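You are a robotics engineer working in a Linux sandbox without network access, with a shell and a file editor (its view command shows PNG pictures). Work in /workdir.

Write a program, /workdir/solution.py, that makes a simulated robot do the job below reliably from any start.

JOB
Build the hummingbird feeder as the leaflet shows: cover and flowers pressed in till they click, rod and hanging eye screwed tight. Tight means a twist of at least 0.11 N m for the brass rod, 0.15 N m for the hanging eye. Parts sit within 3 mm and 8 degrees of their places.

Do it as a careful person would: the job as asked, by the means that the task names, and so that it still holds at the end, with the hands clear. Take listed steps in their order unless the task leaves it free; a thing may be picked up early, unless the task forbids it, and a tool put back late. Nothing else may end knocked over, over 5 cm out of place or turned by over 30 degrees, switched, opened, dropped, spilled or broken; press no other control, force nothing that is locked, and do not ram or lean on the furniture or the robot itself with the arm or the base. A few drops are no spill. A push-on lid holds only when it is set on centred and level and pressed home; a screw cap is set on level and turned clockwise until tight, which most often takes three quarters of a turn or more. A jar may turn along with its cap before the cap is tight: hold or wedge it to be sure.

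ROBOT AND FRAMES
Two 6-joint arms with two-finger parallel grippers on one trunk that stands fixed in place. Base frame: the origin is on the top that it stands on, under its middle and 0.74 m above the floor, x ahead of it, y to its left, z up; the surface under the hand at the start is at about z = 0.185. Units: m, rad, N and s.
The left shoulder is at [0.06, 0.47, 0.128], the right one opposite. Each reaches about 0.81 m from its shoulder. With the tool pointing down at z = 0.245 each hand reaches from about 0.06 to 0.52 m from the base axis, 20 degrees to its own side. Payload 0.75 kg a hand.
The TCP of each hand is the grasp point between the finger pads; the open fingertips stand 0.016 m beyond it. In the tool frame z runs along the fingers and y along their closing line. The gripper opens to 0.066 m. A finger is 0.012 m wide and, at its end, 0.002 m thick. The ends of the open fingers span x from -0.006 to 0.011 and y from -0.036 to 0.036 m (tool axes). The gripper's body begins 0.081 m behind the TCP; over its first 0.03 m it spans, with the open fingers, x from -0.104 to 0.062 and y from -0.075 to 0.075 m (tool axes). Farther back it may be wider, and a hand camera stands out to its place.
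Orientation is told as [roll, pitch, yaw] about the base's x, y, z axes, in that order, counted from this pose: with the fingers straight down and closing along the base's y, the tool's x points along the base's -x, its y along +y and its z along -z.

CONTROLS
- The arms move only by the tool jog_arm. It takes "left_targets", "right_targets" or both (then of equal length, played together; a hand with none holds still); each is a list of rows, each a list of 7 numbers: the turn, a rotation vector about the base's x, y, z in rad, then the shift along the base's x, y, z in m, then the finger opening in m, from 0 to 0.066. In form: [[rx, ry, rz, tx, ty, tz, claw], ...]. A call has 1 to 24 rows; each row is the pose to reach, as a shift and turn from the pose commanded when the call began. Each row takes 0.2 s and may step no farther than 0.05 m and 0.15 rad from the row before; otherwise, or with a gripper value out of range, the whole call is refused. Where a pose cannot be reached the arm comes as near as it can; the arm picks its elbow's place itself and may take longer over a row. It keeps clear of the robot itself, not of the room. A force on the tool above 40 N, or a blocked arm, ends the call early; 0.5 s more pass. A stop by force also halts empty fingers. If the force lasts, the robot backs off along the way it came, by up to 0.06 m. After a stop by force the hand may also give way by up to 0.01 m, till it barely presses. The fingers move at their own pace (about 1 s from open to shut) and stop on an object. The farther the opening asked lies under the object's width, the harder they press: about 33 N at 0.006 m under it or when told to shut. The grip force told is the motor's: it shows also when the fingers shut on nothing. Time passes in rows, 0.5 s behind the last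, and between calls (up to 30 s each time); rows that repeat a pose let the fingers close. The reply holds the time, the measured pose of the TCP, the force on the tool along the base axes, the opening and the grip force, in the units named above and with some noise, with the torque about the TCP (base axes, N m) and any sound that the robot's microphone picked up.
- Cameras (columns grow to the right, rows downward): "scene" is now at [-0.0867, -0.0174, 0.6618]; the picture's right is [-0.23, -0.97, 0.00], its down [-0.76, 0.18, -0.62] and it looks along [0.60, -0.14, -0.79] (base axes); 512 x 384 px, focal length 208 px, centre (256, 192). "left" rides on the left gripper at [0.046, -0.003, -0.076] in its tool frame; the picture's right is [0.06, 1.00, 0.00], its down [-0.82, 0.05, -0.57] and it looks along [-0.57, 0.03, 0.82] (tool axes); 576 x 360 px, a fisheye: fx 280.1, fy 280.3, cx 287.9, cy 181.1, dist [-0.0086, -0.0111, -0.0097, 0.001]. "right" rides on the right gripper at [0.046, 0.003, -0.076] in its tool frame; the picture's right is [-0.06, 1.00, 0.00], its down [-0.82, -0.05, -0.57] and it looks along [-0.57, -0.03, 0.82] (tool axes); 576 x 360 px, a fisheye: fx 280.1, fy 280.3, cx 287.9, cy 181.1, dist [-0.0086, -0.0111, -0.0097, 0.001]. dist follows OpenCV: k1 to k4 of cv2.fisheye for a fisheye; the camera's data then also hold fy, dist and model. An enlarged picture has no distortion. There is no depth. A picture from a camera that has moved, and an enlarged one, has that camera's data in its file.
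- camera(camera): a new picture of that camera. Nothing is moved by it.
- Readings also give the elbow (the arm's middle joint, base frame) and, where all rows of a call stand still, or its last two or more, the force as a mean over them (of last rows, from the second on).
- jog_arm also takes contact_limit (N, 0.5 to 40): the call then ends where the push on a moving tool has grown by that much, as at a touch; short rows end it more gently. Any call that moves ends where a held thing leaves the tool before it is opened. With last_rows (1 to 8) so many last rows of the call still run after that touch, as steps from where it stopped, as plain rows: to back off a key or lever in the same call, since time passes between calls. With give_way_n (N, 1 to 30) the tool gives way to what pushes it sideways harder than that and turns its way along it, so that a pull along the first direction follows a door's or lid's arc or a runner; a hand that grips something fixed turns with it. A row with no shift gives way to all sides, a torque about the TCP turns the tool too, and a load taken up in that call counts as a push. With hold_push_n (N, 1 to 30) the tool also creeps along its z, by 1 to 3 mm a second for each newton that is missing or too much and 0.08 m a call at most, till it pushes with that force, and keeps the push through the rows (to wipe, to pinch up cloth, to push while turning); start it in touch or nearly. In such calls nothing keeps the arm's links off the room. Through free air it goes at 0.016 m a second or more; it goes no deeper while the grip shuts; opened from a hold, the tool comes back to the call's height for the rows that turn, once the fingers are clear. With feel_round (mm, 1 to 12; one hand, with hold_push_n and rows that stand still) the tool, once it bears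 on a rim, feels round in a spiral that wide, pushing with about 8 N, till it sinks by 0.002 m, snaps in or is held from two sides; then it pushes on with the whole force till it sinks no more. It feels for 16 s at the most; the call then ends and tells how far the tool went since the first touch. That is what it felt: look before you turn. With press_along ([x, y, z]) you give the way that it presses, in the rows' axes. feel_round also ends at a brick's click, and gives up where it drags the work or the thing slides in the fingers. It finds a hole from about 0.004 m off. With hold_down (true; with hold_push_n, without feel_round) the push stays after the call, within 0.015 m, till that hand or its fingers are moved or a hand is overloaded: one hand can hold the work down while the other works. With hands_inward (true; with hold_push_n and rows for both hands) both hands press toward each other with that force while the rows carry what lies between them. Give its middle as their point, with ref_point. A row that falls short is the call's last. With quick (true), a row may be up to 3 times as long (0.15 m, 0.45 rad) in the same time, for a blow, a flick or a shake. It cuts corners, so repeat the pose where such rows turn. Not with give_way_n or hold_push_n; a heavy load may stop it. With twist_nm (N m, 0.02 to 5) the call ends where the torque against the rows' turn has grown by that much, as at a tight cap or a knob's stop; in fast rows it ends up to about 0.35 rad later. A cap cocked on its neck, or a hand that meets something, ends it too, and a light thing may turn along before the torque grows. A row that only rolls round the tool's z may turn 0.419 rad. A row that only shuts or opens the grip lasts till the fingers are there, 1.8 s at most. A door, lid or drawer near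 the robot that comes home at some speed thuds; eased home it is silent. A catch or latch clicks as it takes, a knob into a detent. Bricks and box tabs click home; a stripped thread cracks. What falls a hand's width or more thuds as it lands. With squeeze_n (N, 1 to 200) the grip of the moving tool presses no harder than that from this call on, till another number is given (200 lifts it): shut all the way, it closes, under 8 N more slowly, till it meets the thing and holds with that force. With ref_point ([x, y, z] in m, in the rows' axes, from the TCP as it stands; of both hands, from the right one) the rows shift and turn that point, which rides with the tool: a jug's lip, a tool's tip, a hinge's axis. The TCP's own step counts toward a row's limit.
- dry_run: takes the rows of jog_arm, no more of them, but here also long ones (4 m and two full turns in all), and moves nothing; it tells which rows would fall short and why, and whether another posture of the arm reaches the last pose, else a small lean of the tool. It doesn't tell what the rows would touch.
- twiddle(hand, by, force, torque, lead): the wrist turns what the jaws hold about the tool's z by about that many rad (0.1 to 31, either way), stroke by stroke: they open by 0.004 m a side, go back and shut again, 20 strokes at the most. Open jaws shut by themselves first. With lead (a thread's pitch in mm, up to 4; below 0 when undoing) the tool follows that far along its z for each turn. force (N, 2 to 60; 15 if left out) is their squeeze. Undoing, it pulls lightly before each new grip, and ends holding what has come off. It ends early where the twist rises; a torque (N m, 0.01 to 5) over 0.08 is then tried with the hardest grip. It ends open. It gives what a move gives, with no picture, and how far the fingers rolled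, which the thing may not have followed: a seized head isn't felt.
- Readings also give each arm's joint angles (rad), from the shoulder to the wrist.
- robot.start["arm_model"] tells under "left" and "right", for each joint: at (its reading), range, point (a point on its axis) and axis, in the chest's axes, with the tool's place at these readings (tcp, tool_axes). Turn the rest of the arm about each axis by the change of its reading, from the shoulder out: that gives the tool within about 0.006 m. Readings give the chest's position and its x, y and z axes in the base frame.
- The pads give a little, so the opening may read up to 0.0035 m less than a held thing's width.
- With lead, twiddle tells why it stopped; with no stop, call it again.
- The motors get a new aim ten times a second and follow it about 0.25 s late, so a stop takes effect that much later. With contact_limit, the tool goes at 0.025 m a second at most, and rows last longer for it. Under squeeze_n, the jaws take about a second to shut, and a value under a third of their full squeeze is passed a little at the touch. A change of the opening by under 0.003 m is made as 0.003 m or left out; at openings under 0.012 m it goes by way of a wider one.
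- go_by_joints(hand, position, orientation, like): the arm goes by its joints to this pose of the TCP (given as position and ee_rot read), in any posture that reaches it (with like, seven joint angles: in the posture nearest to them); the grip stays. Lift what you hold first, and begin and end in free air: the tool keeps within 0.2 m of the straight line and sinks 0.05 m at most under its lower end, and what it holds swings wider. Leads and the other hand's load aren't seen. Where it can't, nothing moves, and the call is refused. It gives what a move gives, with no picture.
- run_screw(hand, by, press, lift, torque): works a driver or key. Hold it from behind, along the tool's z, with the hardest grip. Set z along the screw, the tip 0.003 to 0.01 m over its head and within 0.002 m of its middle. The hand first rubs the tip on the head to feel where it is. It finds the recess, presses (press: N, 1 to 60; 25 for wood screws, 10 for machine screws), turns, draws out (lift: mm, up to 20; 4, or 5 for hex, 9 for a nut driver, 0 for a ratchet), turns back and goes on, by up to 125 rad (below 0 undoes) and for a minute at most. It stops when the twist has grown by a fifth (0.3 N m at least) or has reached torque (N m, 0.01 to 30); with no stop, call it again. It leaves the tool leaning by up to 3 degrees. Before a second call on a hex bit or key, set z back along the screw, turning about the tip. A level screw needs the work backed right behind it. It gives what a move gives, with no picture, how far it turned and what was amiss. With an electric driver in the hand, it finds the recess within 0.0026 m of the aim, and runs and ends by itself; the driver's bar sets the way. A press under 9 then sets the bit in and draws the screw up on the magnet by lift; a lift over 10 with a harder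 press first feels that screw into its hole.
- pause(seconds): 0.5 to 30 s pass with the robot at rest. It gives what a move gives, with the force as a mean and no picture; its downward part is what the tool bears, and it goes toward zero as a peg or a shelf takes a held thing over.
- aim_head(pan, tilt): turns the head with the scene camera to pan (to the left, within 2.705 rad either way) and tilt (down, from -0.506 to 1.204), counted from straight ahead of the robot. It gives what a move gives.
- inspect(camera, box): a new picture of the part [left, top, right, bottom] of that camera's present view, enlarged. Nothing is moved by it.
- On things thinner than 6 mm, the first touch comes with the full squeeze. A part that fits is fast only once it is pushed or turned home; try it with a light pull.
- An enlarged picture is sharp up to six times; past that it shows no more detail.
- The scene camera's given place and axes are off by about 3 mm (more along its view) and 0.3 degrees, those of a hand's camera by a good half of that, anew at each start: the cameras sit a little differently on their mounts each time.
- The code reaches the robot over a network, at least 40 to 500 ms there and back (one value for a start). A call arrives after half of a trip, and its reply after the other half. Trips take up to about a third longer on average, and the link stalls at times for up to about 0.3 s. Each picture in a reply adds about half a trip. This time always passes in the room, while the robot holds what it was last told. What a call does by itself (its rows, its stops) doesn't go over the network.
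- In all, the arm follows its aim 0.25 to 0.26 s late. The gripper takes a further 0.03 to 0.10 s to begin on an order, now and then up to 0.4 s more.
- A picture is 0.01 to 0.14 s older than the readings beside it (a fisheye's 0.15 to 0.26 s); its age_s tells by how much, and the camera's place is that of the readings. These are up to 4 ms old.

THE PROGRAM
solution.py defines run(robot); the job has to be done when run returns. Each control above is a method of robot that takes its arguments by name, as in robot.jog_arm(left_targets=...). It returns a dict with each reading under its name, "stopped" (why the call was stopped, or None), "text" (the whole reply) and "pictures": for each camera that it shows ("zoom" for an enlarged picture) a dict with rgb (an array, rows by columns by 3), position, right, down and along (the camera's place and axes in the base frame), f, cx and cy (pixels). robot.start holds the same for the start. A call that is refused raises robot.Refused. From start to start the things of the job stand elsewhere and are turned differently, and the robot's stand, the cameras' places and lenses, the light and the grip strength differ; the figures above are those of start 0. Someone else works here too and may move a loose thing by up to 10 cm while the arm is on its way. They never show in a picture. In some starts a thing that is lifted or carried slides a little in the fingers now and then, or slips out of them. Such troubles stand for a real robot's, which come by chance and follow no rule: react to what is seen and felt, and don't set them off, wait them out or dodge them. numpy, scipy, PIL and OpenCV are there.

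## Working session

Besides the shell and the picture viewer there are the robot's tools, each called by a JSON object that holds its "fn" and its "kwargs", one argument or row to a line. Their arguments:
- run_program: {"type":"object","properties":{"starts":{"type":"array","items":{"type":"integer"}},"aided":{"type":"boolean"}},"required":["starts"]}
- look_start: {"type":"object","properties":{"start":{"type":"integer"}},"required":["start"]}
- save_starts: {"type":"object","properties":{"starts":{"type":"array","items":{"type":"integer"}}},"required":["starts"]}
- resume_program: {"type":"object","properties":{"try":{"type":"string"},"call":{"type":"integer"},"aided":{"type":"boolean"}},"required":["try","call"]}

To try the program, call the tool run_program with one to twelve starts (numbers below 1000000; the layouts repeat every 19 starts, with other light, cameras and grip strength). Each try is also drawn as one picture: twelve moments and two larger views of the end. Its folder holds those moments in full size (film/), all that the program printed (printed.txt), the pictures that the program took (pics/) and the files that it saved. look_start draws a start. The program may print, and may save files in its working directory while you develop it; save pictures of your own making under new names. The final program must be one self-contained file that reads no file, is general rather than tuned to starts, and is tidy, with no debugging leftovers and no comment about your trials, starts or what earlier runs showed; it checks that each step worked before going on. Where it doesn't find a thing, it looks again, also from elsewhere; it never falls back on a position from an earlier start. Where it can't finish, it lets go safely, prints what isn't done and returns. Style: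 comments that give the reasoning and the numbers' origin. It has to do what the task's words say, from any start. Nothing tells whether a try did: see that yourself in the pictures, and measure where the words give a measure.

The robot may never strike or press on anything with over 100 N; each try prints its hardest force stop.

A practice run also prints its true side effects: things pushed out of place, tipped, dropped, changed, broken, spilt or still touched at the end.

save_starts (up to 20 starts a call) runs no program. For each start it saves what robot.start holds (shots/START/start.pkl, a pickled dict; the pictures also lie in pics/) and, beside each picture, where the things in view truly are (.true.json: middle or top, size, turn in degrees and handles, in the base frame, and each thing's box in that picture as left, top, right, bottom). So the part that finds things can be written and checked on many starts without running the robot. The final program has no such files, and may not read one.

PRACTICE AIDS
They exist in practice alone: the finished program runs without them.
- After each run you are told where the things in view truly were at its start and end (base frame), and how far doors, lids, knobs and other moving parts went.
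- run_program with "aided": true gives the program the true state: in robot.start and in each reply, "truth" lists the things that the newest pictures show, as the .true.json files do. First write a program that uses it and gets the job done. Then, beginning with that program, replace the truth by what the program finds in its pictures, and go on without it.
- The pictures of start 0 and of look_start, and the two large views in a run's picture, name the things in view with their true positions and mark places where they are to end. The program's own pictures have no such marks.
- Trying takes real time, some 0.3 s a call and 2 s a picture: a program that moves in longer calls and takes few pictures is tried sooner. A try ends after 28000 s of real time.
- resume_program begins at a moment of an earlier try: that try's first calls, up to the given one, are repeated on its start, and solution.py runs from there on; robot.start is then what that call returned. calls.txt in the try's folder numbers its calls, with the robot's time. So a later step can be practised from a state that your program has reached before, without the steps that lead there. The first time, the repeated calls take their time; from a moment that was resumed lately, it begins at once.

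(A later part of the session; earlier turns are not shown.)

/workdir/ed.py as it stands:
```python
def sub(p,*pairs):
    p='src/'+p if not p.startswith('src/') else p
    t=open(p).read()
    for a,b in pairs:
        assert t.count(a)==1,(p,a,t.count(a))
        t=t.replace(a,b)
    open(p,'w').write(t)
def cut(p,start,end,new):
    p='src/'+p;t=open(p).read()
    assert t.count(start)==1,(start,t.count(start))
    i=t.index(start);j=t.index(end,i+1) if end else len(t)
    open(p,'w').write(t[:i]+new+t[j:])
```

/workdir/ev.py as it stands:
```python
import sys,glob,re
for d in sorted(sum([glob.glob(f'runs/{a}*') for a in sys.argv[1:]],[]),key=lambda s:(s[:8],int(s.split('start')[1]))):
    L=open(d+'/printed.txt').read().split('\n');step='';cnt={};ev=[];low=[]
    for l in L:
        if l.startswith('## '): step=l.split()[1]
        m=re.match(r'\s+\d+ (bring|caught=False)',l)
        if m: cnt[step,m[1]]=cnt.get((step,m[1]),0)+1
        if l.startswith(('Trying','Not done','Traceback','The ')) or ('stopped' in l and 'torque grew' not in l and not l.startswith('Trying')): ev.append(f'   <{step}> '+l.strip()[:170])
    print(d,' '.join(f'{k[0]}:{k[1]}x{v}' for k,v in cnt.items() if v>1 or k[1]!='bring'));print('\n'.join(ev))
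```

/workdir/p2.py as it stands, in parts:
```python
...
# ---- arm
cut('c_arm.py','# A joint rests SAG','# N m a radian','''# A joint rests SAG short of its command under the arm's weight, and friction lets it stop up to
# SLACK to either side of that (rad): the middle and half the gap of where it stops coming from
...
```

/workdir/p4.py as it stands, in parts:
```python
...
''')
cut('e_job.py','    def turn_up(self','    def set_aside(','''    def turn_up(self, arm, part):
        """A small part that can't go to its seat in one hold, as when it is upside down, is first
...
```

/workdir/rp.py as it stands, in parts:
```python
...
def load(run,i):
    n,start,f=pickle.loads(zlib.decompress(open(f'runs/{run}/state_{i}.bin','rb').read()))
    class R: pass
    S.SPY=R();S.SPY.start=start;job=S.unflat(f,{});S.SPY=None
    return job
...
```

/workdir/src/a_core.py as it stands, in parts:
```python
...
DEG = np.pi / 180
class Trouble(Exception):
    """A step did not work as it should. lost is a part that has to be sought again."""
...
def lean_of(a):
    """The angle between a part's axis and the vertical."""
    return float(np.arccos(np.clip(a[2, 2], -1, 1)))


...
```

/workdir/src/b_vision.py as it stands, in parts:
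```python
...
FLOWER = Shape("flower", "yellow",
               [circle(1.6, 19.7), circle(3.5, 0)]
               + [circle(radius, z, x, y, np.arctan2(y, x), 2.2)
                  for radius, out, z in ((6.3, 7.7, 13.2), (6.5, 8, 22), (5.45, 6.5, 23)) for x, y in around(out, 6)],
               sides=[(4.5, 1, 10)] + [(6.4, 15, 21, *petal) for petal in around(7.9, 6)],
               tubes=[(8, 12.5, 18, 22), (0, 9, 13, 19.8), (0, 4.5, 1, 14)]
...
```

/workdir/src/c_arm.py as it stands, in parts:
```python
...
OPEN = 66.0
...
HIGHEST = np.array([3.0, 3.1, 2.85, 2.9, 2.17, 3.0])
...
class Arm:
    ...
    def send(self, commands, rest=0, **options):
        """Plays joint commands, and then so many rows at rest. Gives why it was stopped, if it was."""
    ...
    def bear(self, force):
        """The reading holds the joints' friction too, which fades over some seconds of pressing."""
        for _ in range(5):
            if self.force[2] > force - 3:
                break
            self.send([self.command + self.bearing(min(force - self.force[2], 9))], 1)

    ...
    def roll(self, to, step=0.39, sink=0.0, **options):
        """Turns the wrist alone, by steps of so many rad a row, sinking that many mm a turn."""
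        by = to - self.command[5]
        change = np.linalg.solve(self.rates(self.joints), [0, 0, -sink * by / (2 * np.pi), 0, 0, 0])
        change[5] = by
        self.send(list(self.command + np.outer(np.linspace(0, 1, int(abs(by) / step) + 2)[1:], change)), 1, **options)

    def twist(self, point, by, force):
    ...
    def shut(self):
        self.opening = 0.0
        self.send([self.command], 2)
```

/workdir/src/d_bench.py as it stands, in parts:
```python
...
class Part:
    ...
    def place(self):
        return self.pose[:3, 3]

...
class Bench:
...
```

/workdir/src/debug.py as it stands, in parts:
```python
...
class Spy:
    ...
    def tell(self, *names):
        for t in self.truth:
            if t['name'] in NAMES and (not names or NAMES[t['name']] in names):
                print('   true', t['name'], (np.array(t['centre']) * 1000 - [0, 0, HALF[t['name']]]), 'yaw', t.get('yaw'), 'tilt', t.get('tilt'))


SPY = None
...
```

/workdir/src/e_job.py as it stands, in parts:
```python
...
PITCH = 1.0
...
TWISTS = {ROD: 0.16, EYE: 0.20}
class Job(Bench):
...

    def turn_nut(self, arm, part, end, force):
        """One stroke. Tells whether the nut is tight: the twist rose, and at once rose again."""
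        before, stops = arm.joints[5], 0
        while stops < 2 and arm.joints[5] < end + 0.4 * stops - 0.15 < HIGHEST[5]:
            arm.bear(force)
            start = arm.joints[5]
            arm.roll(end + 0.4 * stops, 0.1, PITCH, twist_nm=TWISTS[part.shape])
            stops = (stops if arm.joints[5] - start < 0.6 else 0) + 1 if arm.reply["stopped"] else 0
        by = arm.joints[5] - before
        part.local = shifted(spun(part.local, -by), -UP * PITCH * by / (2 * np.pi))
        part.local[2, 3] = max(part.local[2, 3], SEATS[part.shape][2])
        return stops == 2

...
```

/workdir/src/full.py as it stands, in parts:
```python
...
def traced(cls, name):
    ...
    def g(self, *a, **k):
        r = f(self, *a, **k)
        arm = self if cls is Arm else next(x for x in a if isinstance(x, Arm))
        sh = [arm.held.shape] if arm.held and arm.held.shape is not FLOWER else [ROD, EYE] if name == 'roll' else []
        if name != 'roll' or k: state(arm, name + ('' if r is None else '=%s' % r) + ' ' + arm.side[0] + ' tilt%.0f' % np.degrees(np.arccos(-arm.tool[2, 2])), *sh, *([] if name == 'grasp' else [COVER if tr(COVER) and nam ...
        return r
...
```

{"fn": "run_program", "kwargs": {
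  "starts": [28,3,5,6],
  "aided": true
}}

```text
start 28: the program ran to its end; ended at 1028 s after 567 calls; force stops 0; side effects: none; picture: runs/042_start28/film.png
truly, at the start (base frame, m): nectar basin middle [0.564, 0.014, 0.033], turned -180.0 degrees; perch ring middle [0.41, -0.254, 0.02], turned 89.0 degrees; ant moat cup middle [0.576, -0.197, 0.018], turned 89.0 degrees; feeder cover middle [0.432, 0.267, 0.02], turned 93.0 degrees; flower port middle [0.595, 0.216, 0.019], turned 93.0 degrees; flower port middle [0.592, 0.276, 0.019], turned 93.0 degrees; flower port middle [0.586, 0.403, 0.01], turned 11.0 degrees; brass rod middle [0.578, -0.269, 0.057], turned 89.0 degrees; hanging eye middle [0.577, -0.329, 0.029], turned 89.0 degrees; breakfast plate middle [0.255, -0.735, 0.196], turned 180.0 degrees; feeder leaflet middle [0.179, 0.052, 0.133], turned 90.0 degrees; berry bowl middle [0.295, -0.935, 0.208], turned 180.0 degrees; flower tray middle [0.472, 0.269, 0.009], turned 93.0 degrees
truly, at the end (base frame, m): nectar basin middle [0.408, -0.249, 0.038], turned 125.0 degrees; perch ring middle [0.407, -0.25, 0.026], turned 66.0 degrees; ant moat cup middle [0.408, -0.249, 0.146], turned 88.0 degrees; feeder cover middle [0.408, -0.249, 0.048], turned 58.0 degrees; flower port middle [0.448, -0.275, 0.049], turned -23.0 degrees; flower port middle [0.41, -0.201, 0.049], turned 8.0 degrees; flower port middle [0.365, -0.272, 0.049], turned 158.0 degrees; brass rod middle [0.408, -0.249, 0.115], turned 108.0 degrees; hanging eye middle [0.408, -0.249, 0.183], turned 11.0 degrees; breakfast plate middle [0.255, -0.735, 0.196], turned 180.0 degrees; perch tray middle [0.461, -0.255, 0.007], turned 89.0 degrees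; flower tray middle [0.472, 0.269, 0.009], turned 93.0 degrees
 sight_of cover by right m0.85 s0.85 at [ 408.  -247.5   33.5] moved [0.2 0.2 0.3] [ 0.2  0.1 -0.1]
   499 aim r tilt0 [ 405.7 -249.1  187.1] [-0.  -0.1] F [-4. -3. -6.] Tz -0.01 roll -1.549 w 46.2 | 408 -249 6 y126.0 t0
   504 aim r tilt0 [ 406.  -248.2  185.5] [-0.3 -0.1] F [-2. -2. -3.] Tz 0.03 roll -1.549 w 46.2 | 408 -249 6 y126.0 t0
   510 roll r tilt1 [ 406.9 -252.1  183.9] [-0.4 -0.8] F [ 7.  1. 22.] Tz 0.11 roll 1.594 w 21.0 | 408 -249 64 y109.0 t0 | 408 -249 160 y-59.0 t0 | 408 -249 33 y59.0 t0
 [514] sight_of cover by right m0.85 s0.84 at [ 407.4 -247.5   33.1] moved [-0.6  0.  -0.4] [ 0.2  0.1 -0.2]
   515 aim r tilt0 [ 406.8 -248.6  183.7] [-0.3 -0.2] F [17. 11.  6.] Tz 0.0 roll -1.552 w 46.2 | 408 -249 6 y126.0 t0
   520 roll r tilt0 [ 406.3 -252.3  182.3] [ 0.1 -0.4] F [ 6. -0.  8.] Tz 0.05 roll 1.592 w 21.0 | 407 -250 64 y109.0 t0 | 407 -250 160 y121.0 t0 | 407 -250 33 y58.0 t0
 [524] sight_of cover by right m0.84 s0.85 at [ 407.1 -248.1   33.2] moved [-0.3 -0.6  0.1] [ 0.2  0.1 -0.3]
   526 aim r tilt0 [ 406.2 -248.6  184. ] [0.1 0.2] F [-3. -2. -5.] Tz 0.02 roll -1.546 w 46.2 | 407 -250 6 y125.0 t0
   531 roll r tilt0 [ 406.8 -251.9  182.3] [-0.1 -0.1] F [ 8.  2. 16.] Tz 0.09 roll 1.589 w 21.0 | 408 -249 64 y108.0 t0 | 408 -249 159 y-59.0 t0 | 408 -249 33 y58.0 t0
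 [535] sight_of cover by right m0.85 s0.84 at [ 407.5 -247.5   33.3] moved [0.4 0.5 0.1] [ 0.1  0.3 -0.1]
   539 aim r tilt1 [ 406.7 -248.3  182.5] [ 0.6 -0.2] F [3. 3. 1.] Tz 0.02 roll -1.547 w 46.2 | 408 -249 6 y125.0 t0
   545 roll r tilt1 [ 406.8 -250.8  180.2] [ 0.4 -0.6] F [ 0. -0. 18.] Tz 0.07 roll 1.593 w 21.0 | 409 -248 64 y108.0 t0 | 409 -248 159 y121.0 t0 | 408 -249 33 y58.0 t0
 [549] sight_of cover by right m0.82 s0.84 at [ 408.1 -246.8   33.1] moved [ 0.6  0.7 -0.2] [-0.   0.4  0. ]
   550 aim r tilt0 [ 406.1 -248.   181.9] [-0.2 -0.1] F [17. 10.  4.] Tz -0.02 roll -1.546 w 46.2 | 408 -249 6 y125.0 t0
   [554] jog_arm stopped in row 23 (right hand): the torque grew by the amount asked; the command 
   554 roll r tilt0 [ 406.3 -250.5  180.3] [ 0.2 -0.3] F [-4. -3.  1.] Tz -0.22 roll 0.548 w 20.6 | 408 -249 64 y108.0 t0 | 408 -249 159 y15.0 t0 | 408 -249 33 y58.0 t0
   [557] jog_arm stopped in row 3 (right hand): the torque grew by the amount asked; the commande 
   557 roll r tilt0 [ 406.1 -250.6  179.9] [ 0.2 -0.4] F [-4. -1.  0.] Tz -0.21 roll 0.604 w 21.0 | 408 -249 64 y108.0 t0 | 408 -249 159 y11.0 t0 | 408 -249 33 y58.0 t0
== 11 at call 560
The feeder is built.

start 3: the program ran to its end; ended at 903 s after 553 calls; force stops 0; side effects: none; picture: runs/042_start3/film.png
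truly, at the start (base frame, m): nectar basin middle [0.569, 0.005, 0.033], turned -111.0 degrees; perch ring middle [0.418, -0.283, 0.02], turned 88.0 degrees; ant moat cup middle [0.585, -0.229, 0.018], turned 88.0 degrees; feeder cover middle [0.451, 0.237, 0.02], turned 89.0 degrees; flower port middle [0.61, 0.176, 0.019], turned 89.0 degrees; flower port middle [0.611, 0.236, 0.019], turned 89.0 degrees; flower port middle [0.55, 0.406, 0.012], turned 123.0 degrees; brass rod middle [0.585, -0.301, 0.057], turned 88.0 degrees; hanging eye middle [0.583, -0.361, 0.029], turned 88.0 degrees; breakfast plate middle [0.255, -0.78, 0.196], turned 180.0 degrees; flower tray middle [0.491, 0.237, 0.009], turned 89.0 degrees; feeder leaflet middle [0.181, 0.048, 0.133], turned 91.0 degrees; berry bowl middle [0.295, -0.985, 0.208], turned 180.0 degrees
truly, at the end (base frame, m): nectar basin middle [0.414, -0.283, 0.038], turned -164.0 degrees; perch ring middle [0.415, -0.284, 0.026], turned 57.0 degrees; ant moat cup middle [0.413, -0.284, 0.146], turned 80.0 degrees; feeder cover middle [0.414, -0.283, 0.048], turned 58.0 degrees; flower port middle [0.454, -0.309, 0.049], turned 29.0 degrees; flower port middle [0.415, -0.236, 0.049], turned -2.0 degrees; flower port middle [0.371, -0.306, 0.049], turned 28.0 degrees; brass rod middle [0.414, -0.283, 0.115], turned 97.0 degrees; hanging eye middle [0.414, -0.283, 0.183], turned 25.0 degrees; perch tray middle [0.468, -0.285, 0.007], turned 88.0 degrees; breakfast plate middle [0.255, -0.78, 0.196], turned 180.0 degrees; flower tray middle [0.491, 0.237, 0.009], turned 90.0 degrees
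33 y59.0 t0
 [492] sight_of cover by right m0.86 s0.83 at [ 413.8 -279.6   34.1] moved [0.8 0.3 0. ] [ 0.3 -0.   0.1]
   493 aim r tilt0 [ 413.8 -281.7  183.4] [-0.2 -0.3] F [15.  8.  4.] Tz -0.05 roll -1.559 w 45.9 | 414 -282 6 y-163.0 t0
   499 roll r tilt1 [ 411.1 -280.1  183.3] [-0.1  0.5] F [1. 2. 6.] Tz 0.08 roll 1.595 w 20.7 | 413 -283 64 y97.0 t0 | 412 -283 160 y128.0 t0 | 413 -283 33 y59.0 t0
 [503] sight_of cover by right m0.84 s0.83 at [ 412.9 -280.6   34. ] moved [-1.  -1.  -0.1] [ 0.3 -0.1 -0.3]
   505 aim r tilt1 [ 412.3 -281.6  192.3] [0.2 0.5] F [-2. -0. -3.] Tz -0.04 roll -1.533 w 45.5 | 413 -283 6 y-164.0 t0
   507 aim r tilt1 [ 413.5 -281.5  184.3] [-0.7 -0.2] F [8. 5. 4.] Tz 0.01 roll -1.532 w 45.5 | 413 -283 6 y-164.0 t0
   513 roll r tilt1 [ 412.4 -280.7  183. ] [-0.8 -0.1] F [ 1.  1. 14.] Tz 0.02 roll 1.594 w 20.7 | 413 -283 64 y97.0 t0 | 413 -283 159 y-50.0 t0 | 413 -283 33 y59.0 t0
 [517] sight_of cover by right m0.86 s0.83 at [ 413.2 -280.4   34. ] moved [ 0.4  0.3 -0. ] [ 0.3 -0.  -0. ]
   519 aim r tilt1 [ 412.1 -282.   190.8] [-1.2 -0.4] F [0. 1. 0.] Tz -0.01 roll -1.551 w 45.5 | 413 -283 6 y-164.0 t0
   520 aim r tilt2 [ 413.4 -281.4  183.7] [-2.  -0.9] F [-6. -2.  1.] Tz -0.03 roll -1.553 w 45.5 | 413 -283 6 y-164.0 t0
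   526 roll r tilt3 [ 413.  -280.3  180.9] [-2.6 -0.7] F [-5. -4. 14.] Tz 0.07 roll 1.593 w 20.7 | 413 -283 64 y97.0 t0 | 413 -283 159 y131.0 t0 | 413 -283 33 y58.0 t0
 [530] sight_of cover by right m0.86 s0.83 at [ 413.8 -280.4   33.9] moved [ 0.6 -0.  -0. ] [0.2 0.  0.1]
   531 aim r tilt0 [ 412.9 -281.5  183.1] [-0.3 -0.1] F [15. 10.  4.] Tz -0.03 roll -1.551 w 45.9 | 413 -283 6 y-164.0 t0
   [535] jog_arm stopped in row 20 (right hand): the torque grew by the amount asked; the command 
   535 roll r tilt0 [ 411.2 -281.7  182.3] [-0.   0.1] F [0. 1. 1.] Tz -0.22 roll 0.267 w 20.7 | 413 -283 64 y97.0 t0 | 413 -283 159 y30.0 t0 | 413 -283 33 y58.0 t0
   [539] jog_arm stopped in row 8 (right hand): the torque grew by the amount asked; the commande 
   539 roll r tilt1 [ 405.5 -277.9  177.2] [-1.3 -0.3] F [1. 1. 4.] Tz -0.04 roll 0.874 w 18.1 | 414 -283 64 y97.0 t0 | 414 -283 159 y29.0 t0 | 414 -283 33 y58.0 t0
   [543] jog_arm stopped in row 3 (right hand): the torque grew by the amount asked; the commande 
   543 roll r tilt1 [ 404.5 -277.5  176.9] [-1.3 -0.1] F [-2.  2.  3.] Tz -0.23 roll 0.923 w 17.8 | 414 -283 64 y97.0 t0 | 414 -283 159 y24.0 t0 | 413 -283 33 y58.0 t0
== 11 at call 546
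The feeder is built.

start 5: the program ran to its end; ended at 888 s after 523 calls; force stops 0; side effects: none; picture: runs/042_start5/film.png
truly, at the start (base frame, m): nectar basin middle [0.489, -0.014, 0.033], turned 44.0 degrees; perch ring middle [0.427, -0.27, 0.02], turned 86.0 degrees; ant moat cup middle [0.596, -0.222, 0.018], turned 86.0 degrees; feeder cover middle [0.425, 0.24, 0.02], turned 90.0 degrees; flower port middle [0.585, 0.181, 0.019], turned 90.0 degrees; flower port middle [0.585, 0.241, 0.019], turned 90.0 degrees; flower port middle [0.517, 0.389, 0.012], turned 97.0 degrees; brass rod middle [0.593, -0.294, 0.057], turned 86.0 degrees; hanging eye middle [0.589, -0.354, 0.029], turned 86.0 degrees; breakfast plate middle [0.255, -0.78, 0.196], turned 180.0 degrees; blender speed dial middle [0.102, -0.8, 0.27], turned to 0.0 degrees (shut 0.0, open 120.0); feeder leaflet middle [0.18, -0.01, 0.133], turned 90.0 degrees; flower tray middle [0.465, 0.24, 0.009], turned 90.0 degrees; blender middle [0.01, -0.8, 0.26], turned 90.0 degrees; berry bowl middle [0.295, -0.985, 0.208], turned 180.0 degrees
truly, at the end (base frame, m): nectar basin middle [0.425, -0.265, 0.038], turned 24.0 degrees; perch ring middle [0.425, -0.265, 0.026], turned 74.0 degrees; ant moat cup middle [0.425, -0.265, 0.146], turned 85.0 degrees; feeder cover middle [0.425, -0.265, 0.048], turned 59.0 degrees; flower port middle [0.466, -0.29, 0.049], turned 27.0 degrees; flower port middle [0.426, -0.217, 0.049], turned -11.0 degrees; flower port middle [0.383, -0.288, 0.049], turned -32.0 degrees; brass rod middle [0.425, -0.265, 0.115], turned 95.0 degrees; hanging eye middle [0.425, -0.265, 0.183], turned 28.0 degrees; breakfast plate middle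 [0.255, -0.78, 0.196], turned 180.0 degrees; perch tray middle [0.477, -0.273, 0.007], turned 86.0 degrees; flower tray middle [0.465, 0.24, 0.009], turned 90.0 degrees
truly, parts that move: blender speed dial turns from 0 (shut) to 120 (open) degrees: 0 at the start, 0 to 0 on the way, 0 at the end
0.  -0.2] F [ 2. -0. 18.] Tz 0.05 roll 1.593 w 21.1 | 425 -264 64 y95.0 t0 | 425 -264 161 y116.0 t0 | 425 -264 33 y59.0 t0
 [459] sight_of cover by right m0.81 s0.83 at [ 425.8 -268.3   31.2] moved [-0.1  0.3  0. ] [ 0.1  0.2 -0. ]
   461 aim r tilt0 [ 427.1 -268.3  183.2] [ 0.2 -0.1] F [-1. -0. -3.] Tz 0.0 roll -1.547 w 46.0 | 425 -264 6 y24.0 t0
   467 roll r tilt0 [ 427.2 -268.9  182.6] [ 0.2 -0.3] F [ 0.  1. 14.] Tz 0.09 roll 1.591 w 21.1 | 425 -265 64 y95.0 t0 | 425 -265 160 y-64.0 t0 | 425 -265 33 y59.0 t0
 [471] sight_of cover by right m0.81 s0.83 at [ 425.7 -269.    31.2] moved [-0.1 -0.7 -0. ] [ 0.1  0.2 -0.1]
   475 aim r tilt0 [ 426.9 -268.8  181.5] [-0.4  0.2] F [-3. -2. -3.] Tz -0.01 roll -1.554 w 46.0 | 425 -265 6 y24.0 t0
   480 roll r tilt0 [ 428.  -269.3  180.7] [0.  0.1] F [ 2.  0. 10.] Tz 0.05 roll 1.596 w 21.1 | 426 -264 64 y95.0 t0 | 426 -264 160 y116.0 t0 | 426 -264 33 y59.0 t0
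 [484] sight_of cover by right m0.82 s0.83 at [ 425.9 -268.6   31.1] moved [ 0.3  0.4 -0.1] [ 0.1  0.2 -0.1]
   485 aim r tilt0 [ 427.1 -268.4  180.9] [0.1 0.2] F [ 3. -0.  7.] Tz -0.03 roll -1.546 w 46.0 | 426 -264 6 y24.0 t0
   489 roll r tilt0 [ 427.7 -269.3  179.4] [ 0.2 -0.2] F [-5. -3.  9.] Tz 0.08 roll 1.594 w 21.1 | 425 -264 64 y95.0 t0 | 425 -264 159 y-63.0 t0 | 425 -264 33 y59.0 t0
 [493] sight_of cover by right m0.81 s0.82 at [ 425.8 -268.5   30.9] moved [-0.2  0.1 -0.2] [ 0.1  0.1 -0.1]
   495 aim r tilt0 [ 427.4 -268.8  181.2] [-0.2 -0.1] F [-2. -2. -4.] Tz 0.02 roll -1.545 w 46.0 | 425 -264 6 y24.0 t0
   501 roll r tilt0 [ 426.8 -268.4  180.6] [-0.1 -0.2] F [ 7.  4. 15.] Tz 0.1 roll 1.595 w 21.1 | 425 -265 64 y95.0 t0 | 425 -265 159 y117.0 t0 | 425 -265 33 y59.0 t0
 [505] sight_of cover by right m0.80 s0.83 at [ 425.5 -268.9   31. ] moved [-0.2 -0.4  0.1] [ 0.1  0.2 -0.1]
   506 aim r tilt0 [ 427.6 -268.1  180.5] [ 0.1 -0.1] F [1. 1. 6.] Tz -0.03 roll -1.546 w 46.0 | 425 -265 6 y24.0 t0
   [509] jog_arm stopped in row 19 (right hand): the torque grew by the amount asked; the command 
   509 roll r tilt0 [ 428.  -268.6  177.8] [-0. -0.] F [-4. -0. -3.] Tz -0.22 roll 0.183 w 20.8 | 425 -265 64 y95.0 t0 | 425 -265 159 y31.0 t0 | 425 -265 33 y59.0 t0
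   [513] jog_arm stopped in row 3 (right hand): the torque grew by the amount asked; the commande 
   513 roll r tilt0 [ 427.4 -268.8  176.9] [ 0.1 -0.3] F [-4. -1. -3.] Tz -0.24 roll 0.245 w 20.5 | 425 -265 64 y95.0 t0 | 425 -265 159 y28.0 t0 | 425 -265 33 y59.0 t0
== 11 at call 516
The feeder is built.

start 6: the program ran to its end; ended at 870 s after 567 calls; force stops 0; side effects: none; picture: runs/042_start6/film.png
truly, at the start (base frame, m): nectar basin middle [0.532, -0.008, 0.033], turned 102.0 degrees; perch ring middle [0.415, -0.245, 0.02], turned 90.0 degrees; ant moat cup middle [0.58, -0.186, 0.018], turned 90.0 degrees; feeder cover middle [0.422, 0.24, 0.02], turned 91.0 degrees; flower port middle [0.583, 0.184, 0.019], turned 91.0 degrees; flower port middle [0.582, 0.244, 0.019], turned 91.0 degrees; flower port middle [0.574, 0.34, 0.017], turned 48.0 degrees; brass rod middle [0.583, -0.258, 0.057], turned 90.0 degrees; hanging eye middle [0.582, -0.318, 0.029], turned 90.0 degrees; perch tray middle [0.465, -0.245, 0.007], turned 90.0 degrees; feeder leaflet middle [0.18, -0.01, 0.133], turned 90.0 degrees; flower tray middle [0.462, 0.241, 0.009], turned 91.0 degrees
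truly, at the end (base frame, m): nectar basin middle [0.411, -0.246, 0.038], turned 78.0 degrees; perch ring middle [0.41, -0.245, 0.026], turned 73.0 degrees; ant moat cup middle [0.411, -0.246, 0.146], turned 98.0 degrees; feeder cover middle [0.411, -0.246, 0.048], turned 57.0 degrees; flower port middle [0.451, -0.272, 0.049], turned 18.0 degrees; flower port middle [0.413, -0.198, 0.049], turned 8.0 degrees; flower port middle [0.368, -0.268, 0.049], turned 27.0 degrees; brass rod middle [0.411, -0.246, 0.115], turned 109.0 degrees; hanging eye middle [0.411, -0.246, 0.183], turned 11.0 degrees; breakfast plate middle [0.255, -0.78, 0.196], turned 180.0 degrees; perch tray middle [0.465, -0.246, 0.007], turned 90.0 degrees; flower tray middle [0.462, 0.241, 0.009], turned 91.0 degrees
 tilt2 [ 410.4 -243.2  178.2] [-1.5 -1.8] F [-4. -1. 10.] Tz 0.1 roll 1.590 w 21.2 | 411 -245 64 y108.0 t0 | 411 -245 160 y-57.0 t0 | 411 -245 33 y57.0 t0
 [508] sight_of cover by right m0.81 s0.83 at [ 410.6 -242.7   29.7] moved [ 0.4  0.5 -0. ] [-0.2  0.4 -0.1]
   510 aim r tilt0 [ 411.3 -244.8  180.8] [-0.   0.2] F [0. 1. 0.] Tz -0.02 roll -1.560 w 46.1 | 411 -245 6 y78.0 t0
   515 roll r tilt0 [ 410.5 -242.9  179.5] [-0.   0.3] F [-11.  -5.   2.] Tz 0.08 roll 1.591 w 21.1 | 412 -245 64 y107.0 t0 | 412 -245 160 y123.0 t0 | 412 -245 33 y57.0 t0
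 [519] sight_of cover by right m0.79 s0.83 at [ 411.4 -243.    29.6] moved [ 0.8 -0.3 -0.1] [-0.3  0.4 -0.4]
   521 aim r tilt1 [ 411.1 -245.   187. ] [-0.3 -0.5] F [ 1.  0. -2.] Tz 0.02 roll -1.538 w 46.1 | 412 -245 6 y78.0 t0
   522 aim r tilt1 [ 411.7 -244.3  179.8] [-1.1 -1. ] F [-10.  -7.  -2.] Tz 0.0 roll -1.537 w 46.1 | 412 -245 6 y78.0 t0
   527 roll r tilt2 [ 411.5 -242.7  178.4] [-1.2 -1. ] F [-7. -4. 14.] Tz 0.13 roll 1.594 w 21.1 | 412 -245 64 y107.0 t0 | 412 -245 159 y-55.0 t0 | 412 -245 33 y57.0 t0
 [531] sight_of cover by right m0.80 s0.82 at [ 411.6 -242.9   29.6] moved [ 0.2  0.1 -0. ] [-0.2  0.3 -0.1]
   532 aim r tilt0 [ 411.4 -244.4  180.1] [ 0.  -0.1] F [16. 12.  5.] Tz -0.04 roll -1.558 w 46.1 | 412 -245 6 y78.0 t0
   537 roll r tilt0 [ 409.8 -244.6  178.7] [0.1 0.1] F [7. 6. 9.] Tz 0.07 roll 1.594 w 21.1 | 411 -246 64 y108.0 t0 | 411 -246 159 y125.0 t0 | 411 -246 33 y58.0 t0
 [541] sight_of cover by right m0.83 s0.82 at [ 410.7 -243.7   29.7] moved [-0.9 -0.9  0.1] [-0.2  0.2  0.2]
   546 aim r tilt1 [ 411.7 -244.9  184.3] [ 0.8 -0.1] F [-0. -0. -1.] Tz -0.03 roll -1.533 w 46.0 | 411 -246 6 y78.0 t0
   547 aim r tilt1 [ 411.7 -244.5  180.9] [ 0.4 -0.3] F [0. 0. 5.] Tz 0.0 roll -1.531 w 46.0 | 411 -246 6 y78.0 t0
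   549 aim r tilt0 [ 411.  -244.8  180.3] [ 0.1 -0.4] F [6. 5. 3.] Tz -0.03 roll -1.532 w 46.0 | 411 -246 6 y78.0 t0
   [554] jog_arm stopped in row 23 (right hand): the torque grew by the amount asked; the command 
   554 roll r tilt1 [ 410.1 -244.4  178.7] [-0.3 -0.7] F [-2. -1. -1.] Tz -0.23 roll 0.596 w 20.7 | 411 -246 64 y108.0 t0 | 411 -246 159 y15.0 t0 | 411 -246 33 y57.0 t0
   [557] jog_arm stopped in row 3 (right hand): the torque grew by the amount asked; the commande 
   557 roll r tilt1 [ 409.9 -244.4  178.5] [-0.2 -0.7] F [-2. -1.  1.] Tz -0.25 roll 0.655 w 20.7 | 411 -246 64 y109.0 t0 | 411 -246 159 y11.0 t0 | 411 -246 33 y57.0 t0
== 11 at call 560
The feeder is built.
```

```bash
cd /workdir && cp -r src src_042 && python3 ev.py 042 && grep -c leant runs/042*/printed.txt; cat tq.py; python3 tq.py 042
```

```text
runs/042_start3 
   <11> The feeder is built.
runs/042_start5 
   <11> The feeder is built.
runs/042_start6 
   <11> The feeder is built.
runs/042_start28 9:bringx2 10:bringx2 10:caught=Falsex1
   <11> The feeder is built.
runs/042_start28/printed.txt:0
runs/042_start3/printed.txt:0
runs/042_start5/printed.txt:0
runs/042_start6/printed.txt:0
import pickle,glob,sys,re,numpy as np
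for f in sorted(sum([glob.glob(f'runs/{a}*/log.pkl') for a in sys.argv[1:]],[])):
    out=[];prev=None
    for e in pickle.load(open(f,'rb')):
        if e[1]!='jog_arm' or 'right_targets' not in e[2]: continue
        r=e[3]
        if 'twist_nm' in e[2] and r['stopped']:
            m=re.search(r'grew by ([\d.]+)',r['stopped'])
            out.append('[%d lim%.2f Tz %.2f>%.2f d%.2f F%.0f %s]'%(e[0],e[2]['twist_nm'],prev['right_ft_torque'][2],r['right_ft_torque'][2],abs(r['right_joint angles'][6]-prev['right_joint angles'][6]),r['right_contact_force'][2],m and m[1]));last=r['stopped']
        prev=r
    print(f.split('/')[1],' '.join(out))
print(last)
042_start28 [371 lim0.16 Tz 0.03>-0.18 d0.66 F1 None] [374 lim0.16 Tz -0.11>-0.12 d0.04 F0 None] [554 lim0.20 Tz 0.04>-0.22 d2.10 F1 None] [557 lim0.20 Tz -0.08>-0.21 d0.06 F0 None]
042_start3 [381 lim0.16 Tz -0.02>-0.19 d0.28 F2 None] [384 lim0.16 Tz -0.09>-0.12 d0.05 F2 None] [535 lim0.20 Tz -0.06>-0.22 d1.83 F1 None] [539 lim0.20 Tz -0.08>-0.04 d0.61 F4 None] [543 lim0.20 Tz -0.04>-0.23 d0.06 F3 None]
042_start5 [362 lim0.16 Tz 0.03>-0.15 d0.30 F1 None] [365 lim0.16 Tz -0.07>-0.12 d0.03 F-2 None] [509 lim0.20 Tz -0.02>-0.22 d1.73 F-3 None] [513 lim0.20 Tz -0.04>-0.24 d0.07 F-3 None]
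042_start6 [385 lim0.16 Tz -0.06>-0.31 d0.61 F1 None] [389 lim0.16 Tz -0.14>-0.15 d0.13 F-0 None] [554 lim0.20 Tz 0.03>-0.23 d2.12 F-1 None] [557 lim0.20 Tz -0.12>-0.25 d0.07 F1 None]
stopped in row 3 (right hand): the torque grew by the amount asked; the commanded pose is now the measured one
```

```bash
cd /workdir && for d in runs/042*; do echo $d; grep -h "sight_of" $d/printed.txt | awk '{for(i=1;i<=NF;i++) if($i ~ /^m[01]\./){m=substr($i,2); if(m<0.66) print}}' | cut -c1-140 | head -14; done; cat lg.py
```

```text
runs/042_start28
 [64] sight_of perch ring by right m0.37 s0.49 at [ 409.5 -260.    25.9] moved [ 2.2 -3.  -5.6] [-0.4 -4.3 -1.6]
 [67] sight_of perch ring by right m0.35 s0.56 at [398.7  28.5  49.1] moved [-0.5  1.3 -4. ] [ 2.2 -1.1 -0. ]
runs/042_start3
 [262] sight_of cover by right m0.60 s0.53 at [ 416.3 -280.4   40.5] moved [1.2 0.6 3.6] [ 0.2 -0.7 -0.3]
runs/042_start5
 [264] sight_of cover by right m0.65 s0.53 at [ 427.8 -267.8   35.8] moved [0.5 1.  3. ] [-0.7 -0.1 -0.1]
runs/042_start6
 [266] sight_of cover by right m0.64 s0.45 at [ 413.1 -244.4   34.9] moved [-0.5  0.7  2.7] [-0.8 -0.1 -0.1]
 [353] sight_of cover by right m0.64 s0.81 at [ 408.6 -240.7   29. ] moved [-0.2 -0.6 -0.2] [-0.2  0.3 -0.3]
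 [366] sight_of cover by right m0.65 s0.78 at [ 408.7 -240.4   29.3] moved [0.1 0.3 0.3] [-0.2  0.3 -1.2]
"""lg.py run first last side names"""
import pickle,numpy as np,sys,glob
from scipy.spatial.transform import Rotation as R
np.set_printoptions(linewidth=200,suppress=True,precision=1)
side=sys.argv[4]
for e in pickle.load(open(glob.glob(f'runs/{sys.argv[1]}*/log.pkl')[0],'rb')):
    if e[1]=='jog_arm' and int(sys.argv[2])<=e[0]<=int(sys.argv[3]):
        r=e[3];T=[t for t in r.get('truth',[]) if any(n in t['name'] for n in sys.argv[5:])]
        rows=e[2].get(side+'_targets')
        if not rows: continue
        print(e[0],len(rows),np.array(rows[-1][3:6])*1000,'->',np.array(r[side+'_position'])*1000,np.degrees(r[side+'_ee_rot']),'F',np.array(r[side+'_contact_force']).round(),'Tz',r[side+'_ft_torque'][2],'w%.1f'%(1000*r[side+'_gripper_width']),*['| %d %d %d y%s t%s'%(*np.array(t['centre'])*1000,t['yaw'],t.get('tilt')) for t in T],'STOP' if r['stopped'] else '')
```

```bash
cd /workdir && python3 lg.py 042_start3 530 546 right eye; echo; python3 lg.py 042_start28 369 376 right rod cover;echo; python3 lg.py 042_start5 359 367 right rod cover; echo; sed -n 15,36p runs/042_start28/printed.txt | cut -c1-170; python3 - <<'E'
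import pickle
for e in pickle.load(open('runs/042_start3/log.pkl','rb')):
    if e[0] in (539,) and e[1]=='jog_arm': print(e[3]['text'][:900])
E
```

```text
531 2 [ 0.4 -3.1 -8.5] -> [ 415.6 -282.9  183.4] [ -0.9   3.3 118.7] F [15. 10.  4.] Tz -0.03 w45.9 | 413 -283 183 y131.0 t0 
532 3 [0. 0. 0.] -> [ 415.7 -283.2  183.4] [ -0.9   3.4 119.1] F [12.  8.  2.] Tz 0.02 w20.7 | 413 -283 183 y131.0 t0 
533 2 [-0.7 -0.  -6.7] -> [ 415.6 -283.3  183.3] [ -1.3   3.3 119.1] F [5. 3. 2.] Tz 0.0 w20.7 | 413 -283 183 y131.0 t0 
534 2 [-0.8 -0.1 -6.7] -> [ 415.5 -283.3  183.2] [ -1.3   3.3 119.1] F [13.  8. 14.] Tz -0.06 w20.7 | 413 -283 183 y131.0 t0 
535 24 [-0.  -0.  -0.4] -> [ 413.9 -283.1  182.6] [-2.8 -2.  14.6] F [0. 1. 1.] Tz -0.22 w20.7 | 413 -283 183 y30.0 t0 STOP
536 2 [-0.9 -0.1 -6.6] -> [ 413.9 -283.1  182.6] [-2.8 -2.  14.7] F [-3. -1.  3.] Tz -0.08 w20.7 | 413 -283 183 y30.0 t0 
537 2 [-1.  -0.2 -6.6] -> [ 413.8 -283.1  182.5] [-2.8 -1.9 14.7] F [-4. -4.  8.] Tz -0.11 w20.7 | 413 -283 183 y30.0 t0 
538 2 [-0.9 -0.2 -5.4] -> [ 413.7 -283.1  182.3] [-2.8 -1.9 14.9] F [ 6.  3. 22.] Tz -0.08 w20.7 | 413 -283 183 y30.0 t0 
539 19 [-0.  -0.  -0.3] -> [ 408.3 -279.4  177.4] [ -2.   -2.2 -19.5] F [1. 1. 4.] Tz -0.04 w18.1 | 414 -283 183 y29.0 t0 STOP
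540 2 [-0.9 -0.2 -6.5] -> [ 408.1 -279.5  177.2] [ -2.   -2.2 -19. ] F [ 3.  2. 10.] Tz -0.08 w18.1 | 414 -283 183 y29.0 t0 
541 2 [-0.5 -0.1 -3.4] -> [ 408.  -279.5  177.1] [ -1.9  -2.2 -19. ] F [-3. -1.  8.] Tz -0.02 w17.8 | 414 -283 183 y29.0 t0 
542 2 [-0.8 -0.2 -4.8] -> [ 407.9 -279.5  177. ] [ -1.9  -2.1 -19. ] F [ 6.  5. 20.] Tz -0.04 w17.8 | 414 -283 183 y29.0 t0 
543 13 [-0.  -0.  -0.2] -> [ 407.3 -279.   177. ] [ -1.7  -2.2 -22.2] F [-2.  2.  3.] Tz -0.23 w17.8 | 414 -283 183 y24.0 t0 STOP
544 6 [0.3 0.5 8.8] -> [ 407.9 -279.1  178.1] [ -1.6  -2.2 -21.3] F [ 1.  0. -4.] Tz 0.01 w31.8 | 414 -283 183 y25.0 t0 
545 3 [ 0.2 -0.4 18.8] -> [ 408.5 -278.3  193.7] [ -0.7  -2.8 -20.5] F [ 1.  1. -8.] Tz 0.02 w31.8 | 414 -283 183 y25.0 t0 

369 2 [-1.3 -1.  -5. ] -> [ 406.3 -247.2   90.2] [  -3.1   -0.2 -170.4] F [2. 1. 8.] Tz -0.01 w21.0 | 408 -249 48 y59.0 t0 | 408 -249 115 y140.0 t0 
370 2 [-1.4 -1.  -4.8] -> [ 406.2 -247.2   90.1] [  -3.1   -0.2 -170.4] F [ 8.  5. 16.] Tz 0.03 w21.0 | 408 -249 48 y59.0 t0 | 408 -249 115 y140.0 t0 
371 24 [-0.  -0.  -0.4] -> [ 406.2 -247.5   89.3] [ -2.2  -1.7 152.5] F [-1.  0.  1.] Tz -0.18 w21.0 | 408 -249 48 y59.0 t0 | 408 -249 115 y109.0 t0 STOP
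372 2 [-1.9 -1.4 -6.6] -> [ 406.2 -247.5   89.2] [ -2.2  -1.7 152.9] F [-3. -2.  4.] Tz -0.19 w20.6 | 408 -249 48 y59.0 t0 | 408 -249 115 y109.0 t0 
373 2 [-2.  -1.5 -6.6] -> [ 406.2 -247.5   89.1] [ -2.2  -1.7 152.9] F [ 5.  3. 15.] Tz -0.11 w20.6 | 407 -249 48 y59.0 t0 | 407 -249 115 y109.0 t0 
374 24 [-0.  -0.  -0.4] -> [ 406.5 -248.4   89.1] [ -2.   -1.5 150.8] F [-6. -4.  0.] Tz -0.12 w21.0 | 407 -249 48 y59.0 t0 | 407 -249 115 y109.0 t0 STOP
375 6 [1.5 1.4 9.7] -> [ 406.3 -247.4   89.4] [ -2.2  -1.7 151.8] F [ 8.  5. -5.] Tz 0.02 w31.8 | 407 -249 48 y59.0 t0 | 407 -249 115 y109.0 t0 
376 3 [ 1.2  2.  15.8] -> [ 407.1 -245.8  101.5] [ -3.   -1.5 152.9] F [-0.  1. -9.] Tz -0.07 w31.8 | 407 -249 48 y59.0 t0 | 407 -249 115 y109.0 t0 

359 3 [0. 0. 0.] -> [ 424.7 -269.3   88.7] [  -1.6   -2.6 -172.5] F [-5. -2.  2.] Tz -0.02 w21.1 | 426 -265 48 y59.0 t0 | 426 -265 115 y106.0 t0 
360 2 [-1.8 -1.2 -6.7] -> [ 424.7 -269.3   88.8] [  -1.6   -2.6 -172.5] F [-10.  -6.   8.] Tz -0.01 w21.1 | 426 -265 48 y59.0 t0 | 426 -265 115 y106.0 t0 
361 2 [-1.5 -1.  -5.3] -> [ 424.7 -269.3   88.7] [  -1.5   -2.6 -172.5] F [-3. -3. 17.] Tz 0.03 w21.1 | 426 -265 48 y59.0 t0 | 426 -265 115 y106.0 t0 
362 24 [-0.  -0.  -0.4] -> [ 425.2 -269.3   87.8] [ -0.6  -2.9 170.2] F [-1. -0.  1.] Tz -0.15 w20.8 | 426 -265 48 y59.0 t0 | 426 -265 115 y96.0 t0 STOP
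363 2 [-1.8 -1.2 -6.7] -> [ 425.2 -269.3   87.9] [ -0.6  -2.9 170.3] F [-1.  0.  6.] Tz -0.07 w20.8 | 426 -265 48 y59.0 t0 | 426 -265 115 y96.0 t0 
364 2 [-1.9 -1.2 -6.6] -> [ 425.1 -269.4   87.8] [ -0.6  -2.9 170.4] F [ 8.  4. 17.] Tz -0.07 w20.8 | 426 -265 48 y59.0 t0 | 426 -265 115 y96.0 t0 
365 24 [-0.  -0.  -0.4] -> [ 425.9 -269.8   87.3] [ -0.4  -2.7 168.7] F [-2. -1. -2.] Tz -0.12 w21.1 | 426 -265 48 y59.0 t0 | 426 -265 115 y95.0 t0 STOP
366 6 [ 2.4  1.3 10.7] -> [ 426.1 -269.2   88.2] [ -0.5  -2.8 169.2] F [ 3.  2. -6.] Tz 0.01 w32.0 | 426 -265 48 y59.0 t0 | 426 -265 115 y95.0 t0 
367 2 [ 1.7  1.4 15.2] -> [ 428.  -267.9  100.9] [ -1.4  -2.  169.7] F [ 1.  0. -9.] Tz -0.03 w32.0 | 426 -265 48 y59.0 t0 | 426 -265 115 y95.0 t0 

   43 grasp l tilt37 [560.6  21.4  78.5] [ 23.4 -25. ] F [  1.  -1. -11.] Tz 0.03 roll 0.100 w 15.0 | 563 16 24 y-180.0 t0
 [46] sight_of basin by left m0.86 s0.49 at [394.9  29.6  22.6] moved [-0. -0. -0.] [-0.   0.1  0. ]
 [51] sight_of basin by left m0.93 s0.65 at [396.2  27.9  -2.2] moved [-0.6 -0.9  0.2] [0.1 0.1 0. ]
 [56] sight_of perch ring by right m0.96 s0.88 at [ 410.5 -253.2    5.2] moved [0.5 0.1 0.2] [ 0.  -0.1  0. ]
 [59] sight_of perch ring by right m0.91 s0.68 at [ 407.8 -256.3    4.2] moved [-2.7 -2.9 -0.9] [-0.1 -0.2  0.5]
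   61 aim r tilt0 [ 410.3 -352.4   37.2] [ 0.  -0.1] F [3. 0. 8.] Tz 0.07 roll 0.295 w 21.7 | 395 27 0 y171.0 t0
 [64] sight_of perch ring by right m0.37 s0.49 at [ 409.5 -260.    25.9] moved [ 2.2 -3.  -5.6] [-0.4 -4.3 -1.6]
 [64] sight_of perch ring by right m0.89 s0.52 at [ 408.5 -265.    17.5] moved [  1.3  -8.  -14. ] [-10.    1.1  -1. ]
   64 grasp r tilt0 [ 409.8 -353.1   64.5] [-0.1 -0.1] F [ -1.  -0. -11.] Tz 0.06 roll 0.292 w 4.6 | 411 -260 18 y88.0 t10
 [67] sight_of perch ring by right m0.35 s0.56 at [398.7  28.5  49.1] moved [-0.5  1.3 -4. ] [ 2.2 -1.1 -0. ]
 [67] sight_of perch ring by right m0.91 s0.56 at [400.5  24.9  45. ] moved [ 1.3 -2.2 -8.1] [-4.6 -2.1 -0.2]
 [67] sight_of basin by right m0.86 s0.51 at [392.2  24.5  -0.2] moved [-4.  -3.4  1.9] [-0.3 -0.3 -0. ]
 [69] sight_of perch ring by right m0.89 s0.56 at [396.   23.7  52.8] moved [-0.   0.  -0.6] [-0.2 -0.2 -0.1]
 [69] sight_of basin by right m0.85 s0.46 at [392.3  24.9  -0.2] moved [ 0.1  0.5 -0. ] [-0.3 -0.5  0.1]
   74 aim r tilt16 [433.3 -61.6  84.6] [-4.  15.3] F [-4. -3. -3.] Tz -0.06 roll 0.224 w 4.6 | 398 26 52 y112.0 t1 | 395 27 0 y171.0 t0
   75 bring r tilt15 [431.6 -62.   64.1] [-5.6 14.1] F [-2. -1.  5.] Tz 0.11 roll 0.222 w 4.6 | 396 26 34 y112.0 t1 | 395 27 0 y171.0 t0
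 [80] sight_of perch ring by right m0.93 s0.39 at [392.   24.3  10.6] moved [ 0.2 -0.4  1.2] [0.1 0.2 0.2]
   80 insert r tilt16 [432.1 -62.2  39.8] [-5.8 14.3] F [5. 3. 6.] Tz 0.15 roll 0.197 w 4.6 | 395 26 10 y112.0 t1 | 395 27 0 y171.0 t0
 [83] sight_of perch ring by right m0.94 s0.41 at [392.7  24.4   6.8] moved [ 0.6  0.1 -3.8] [ 0.4 -0.5 -0.1]
 [83] sight_of basin by right m0.90 s0.46 at [392.9  23.8   0.8] moved [ 0.6 -1.1  1.1] [-0.  -0.3 -0. ]
== 2 at call 83
## 3 press on the cover call 83 t 154.2
t: 882.3
left_position: [0.3269, 0.4517, 0.2623]
left_ee_rot: [-0.002, -0.166, -0.058]
left_contact_force: [0.3, 0.0, -0.3]
left_ft_torque: [0.0, 0.0, -0.05]
left_gripper_width: 0.0429
left_grasp_force: 0.0
left_joint angles: [0.07, -0.405, 0.0, 1.869, -0.002, 1.513, 0.01]
left_elbow: [-0.003, 0.4742, 0.4269]
right_position: [0.4083, -0.2794, 0.1774]
right_ee_rot: [-0.035, -0.038, -0.34]
right_contact_force: [0.8, 1.1, 4.1]
right_ft_torque: [0.25, -0.36, -0.04]
right_gripper_width: 0.0181
right_grasp_force: 31.8
right_joint angles: [0.527, 0.136, 0.0, 1.569, -0.051, 1.438, 0.873]
right_elbow: [0.1461, -0.4198, 0.4171]
right joints allow a turn about the tool's z of: [2.094, -3.84]
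chest position: [0.0001, 0.0, 0.128]
chest axes: [[1.0, 0.0, 0.0001], [0.0, 1.0, -0.0001], [-0.0001, 0.0001, 1.0]]
head pan, tilt: [0.0, 0.831]
stopped in row 8 (right hand): the torque grew by the amount asked
```

```bash
cd /workdir && cat > p6.py <<'E'
from ed import *
cut('e_job.py','    def turn_nut(self','        by = arm.joints[5] - before','''    def turn_nut(self, arm, part, end, force):
        """One stroke. Tells whether the nut is tight: the twist rose, and at once rose again. That
        second try is short, as a tight nut would roll out of the fingers."""
        before, stops = arm.joints[5], 0
        while stops == 1 or stops == 0 and arm.joints[5] < end - 0.15:
            arm.bear(force)
            to = min(arm.joints[5] + 0.45, HIGHEST[5]) if stops else end
            stopped = arm.roll(to, 0.1, PITCH, twist_nm=TWISTS[part.shape])
            if stopped and "torque" not in stopped:
                raise Trouble(f"the {arm.side} arm was stopped: {stopped}")
            stops = stops + 1 if stopped else 0
''')
sub('c_arm.py',('''        self.send(list(self.command + np.outer(np.linspace(0, 1, int(abs(by) / step) + 2)[1:], change)), 1, **options)
''','''        shares = np.linspace(0, 1, int(abs(by) / step) + 2)[1:]
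        return self.send(list(self.command + np.outer(shares, change)), 1, **options)
'''))
sub('full.py',("('' if r is None else '=%s' % r)","('' if r is None else '=%s' % str(r)[:12])"))
E
python3 p6.py
cat > src/drop.py <<'E'

# practice only: let go of parts in mid-carry, to test the recovery
DROPPED = set()
_travel = Bench.travel
def travel(self, arm, goal, speed=170.0):
    part = arm.held
    key = part and (part.shape.name + ('+' if any(o.base is part for o in self.parts) else ''), self.done if part.shape is FLOWER else 0)
    if not part or key in DROPPED or key[0] not in DROPS or sys._getframe(1).f_code.co_name == 'get_clear':
        return _travel(self, arm, goal, speed)
    DROPPED.add(key)
    share = DROPS[key[0]]
    share = share[(self.done - 4) % 3] if isinstance(share, tuple) else share
    def follow(route, touching=False):
        del arm.follow
        arm.follow(route[:max(1, int(share * len(route)))])
        arm.opening = min(arm.width + 14, OPEN); arm.send([arm.command], 4); arm.shut()
        print('!! DROP', key, 'from', (arm.tool @ arm.grip)[:3, 3], 'call', SPY.n); SPY.tell(part.shape)
        raise Trouble('the held thing left the tool (test)')
    arm.follow = follow
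    _travel(self, arm, goal, speed)
Bench.travel = travel
_search = Bench.search
def search(self, views, fallen=False):
    before = list(self.missing); t = time.process_time()
    _search(self, views, fallen)
    if before: print(' search', SPY.n, 'fallen' * fallen, [(p.shape.name, p.place.round(), round(lean_of(p.pose) / DEG)) for p in before if p not in self.missing], '%.0fs' % (time.process_time() - t))
Bench.search = search
E
cat > src/dropA.py <<'E'
DROPS = {'flower': (0.1, 0.5, 0.9), 'brass rod': 0.1, 'moat cup': 0.2, 'hanging eye': 0.2, 'cover+': 0.5}
E
python3 build.py debug full drop dropA state=runs/042_start5/state_3.bin; grep "^== " runs/042_start5/printed.txt
```

```text
built
== 0 at call 13
== 1 at call 23
== 2 at call 72
== 3 at call 115
== 4 at call 142
== 5 at call 173
== 6 at call 206
== 7 at call 266
== 8 at call 368
== 9 at call 396
== 10 at call 419
== 11 at call 516
```

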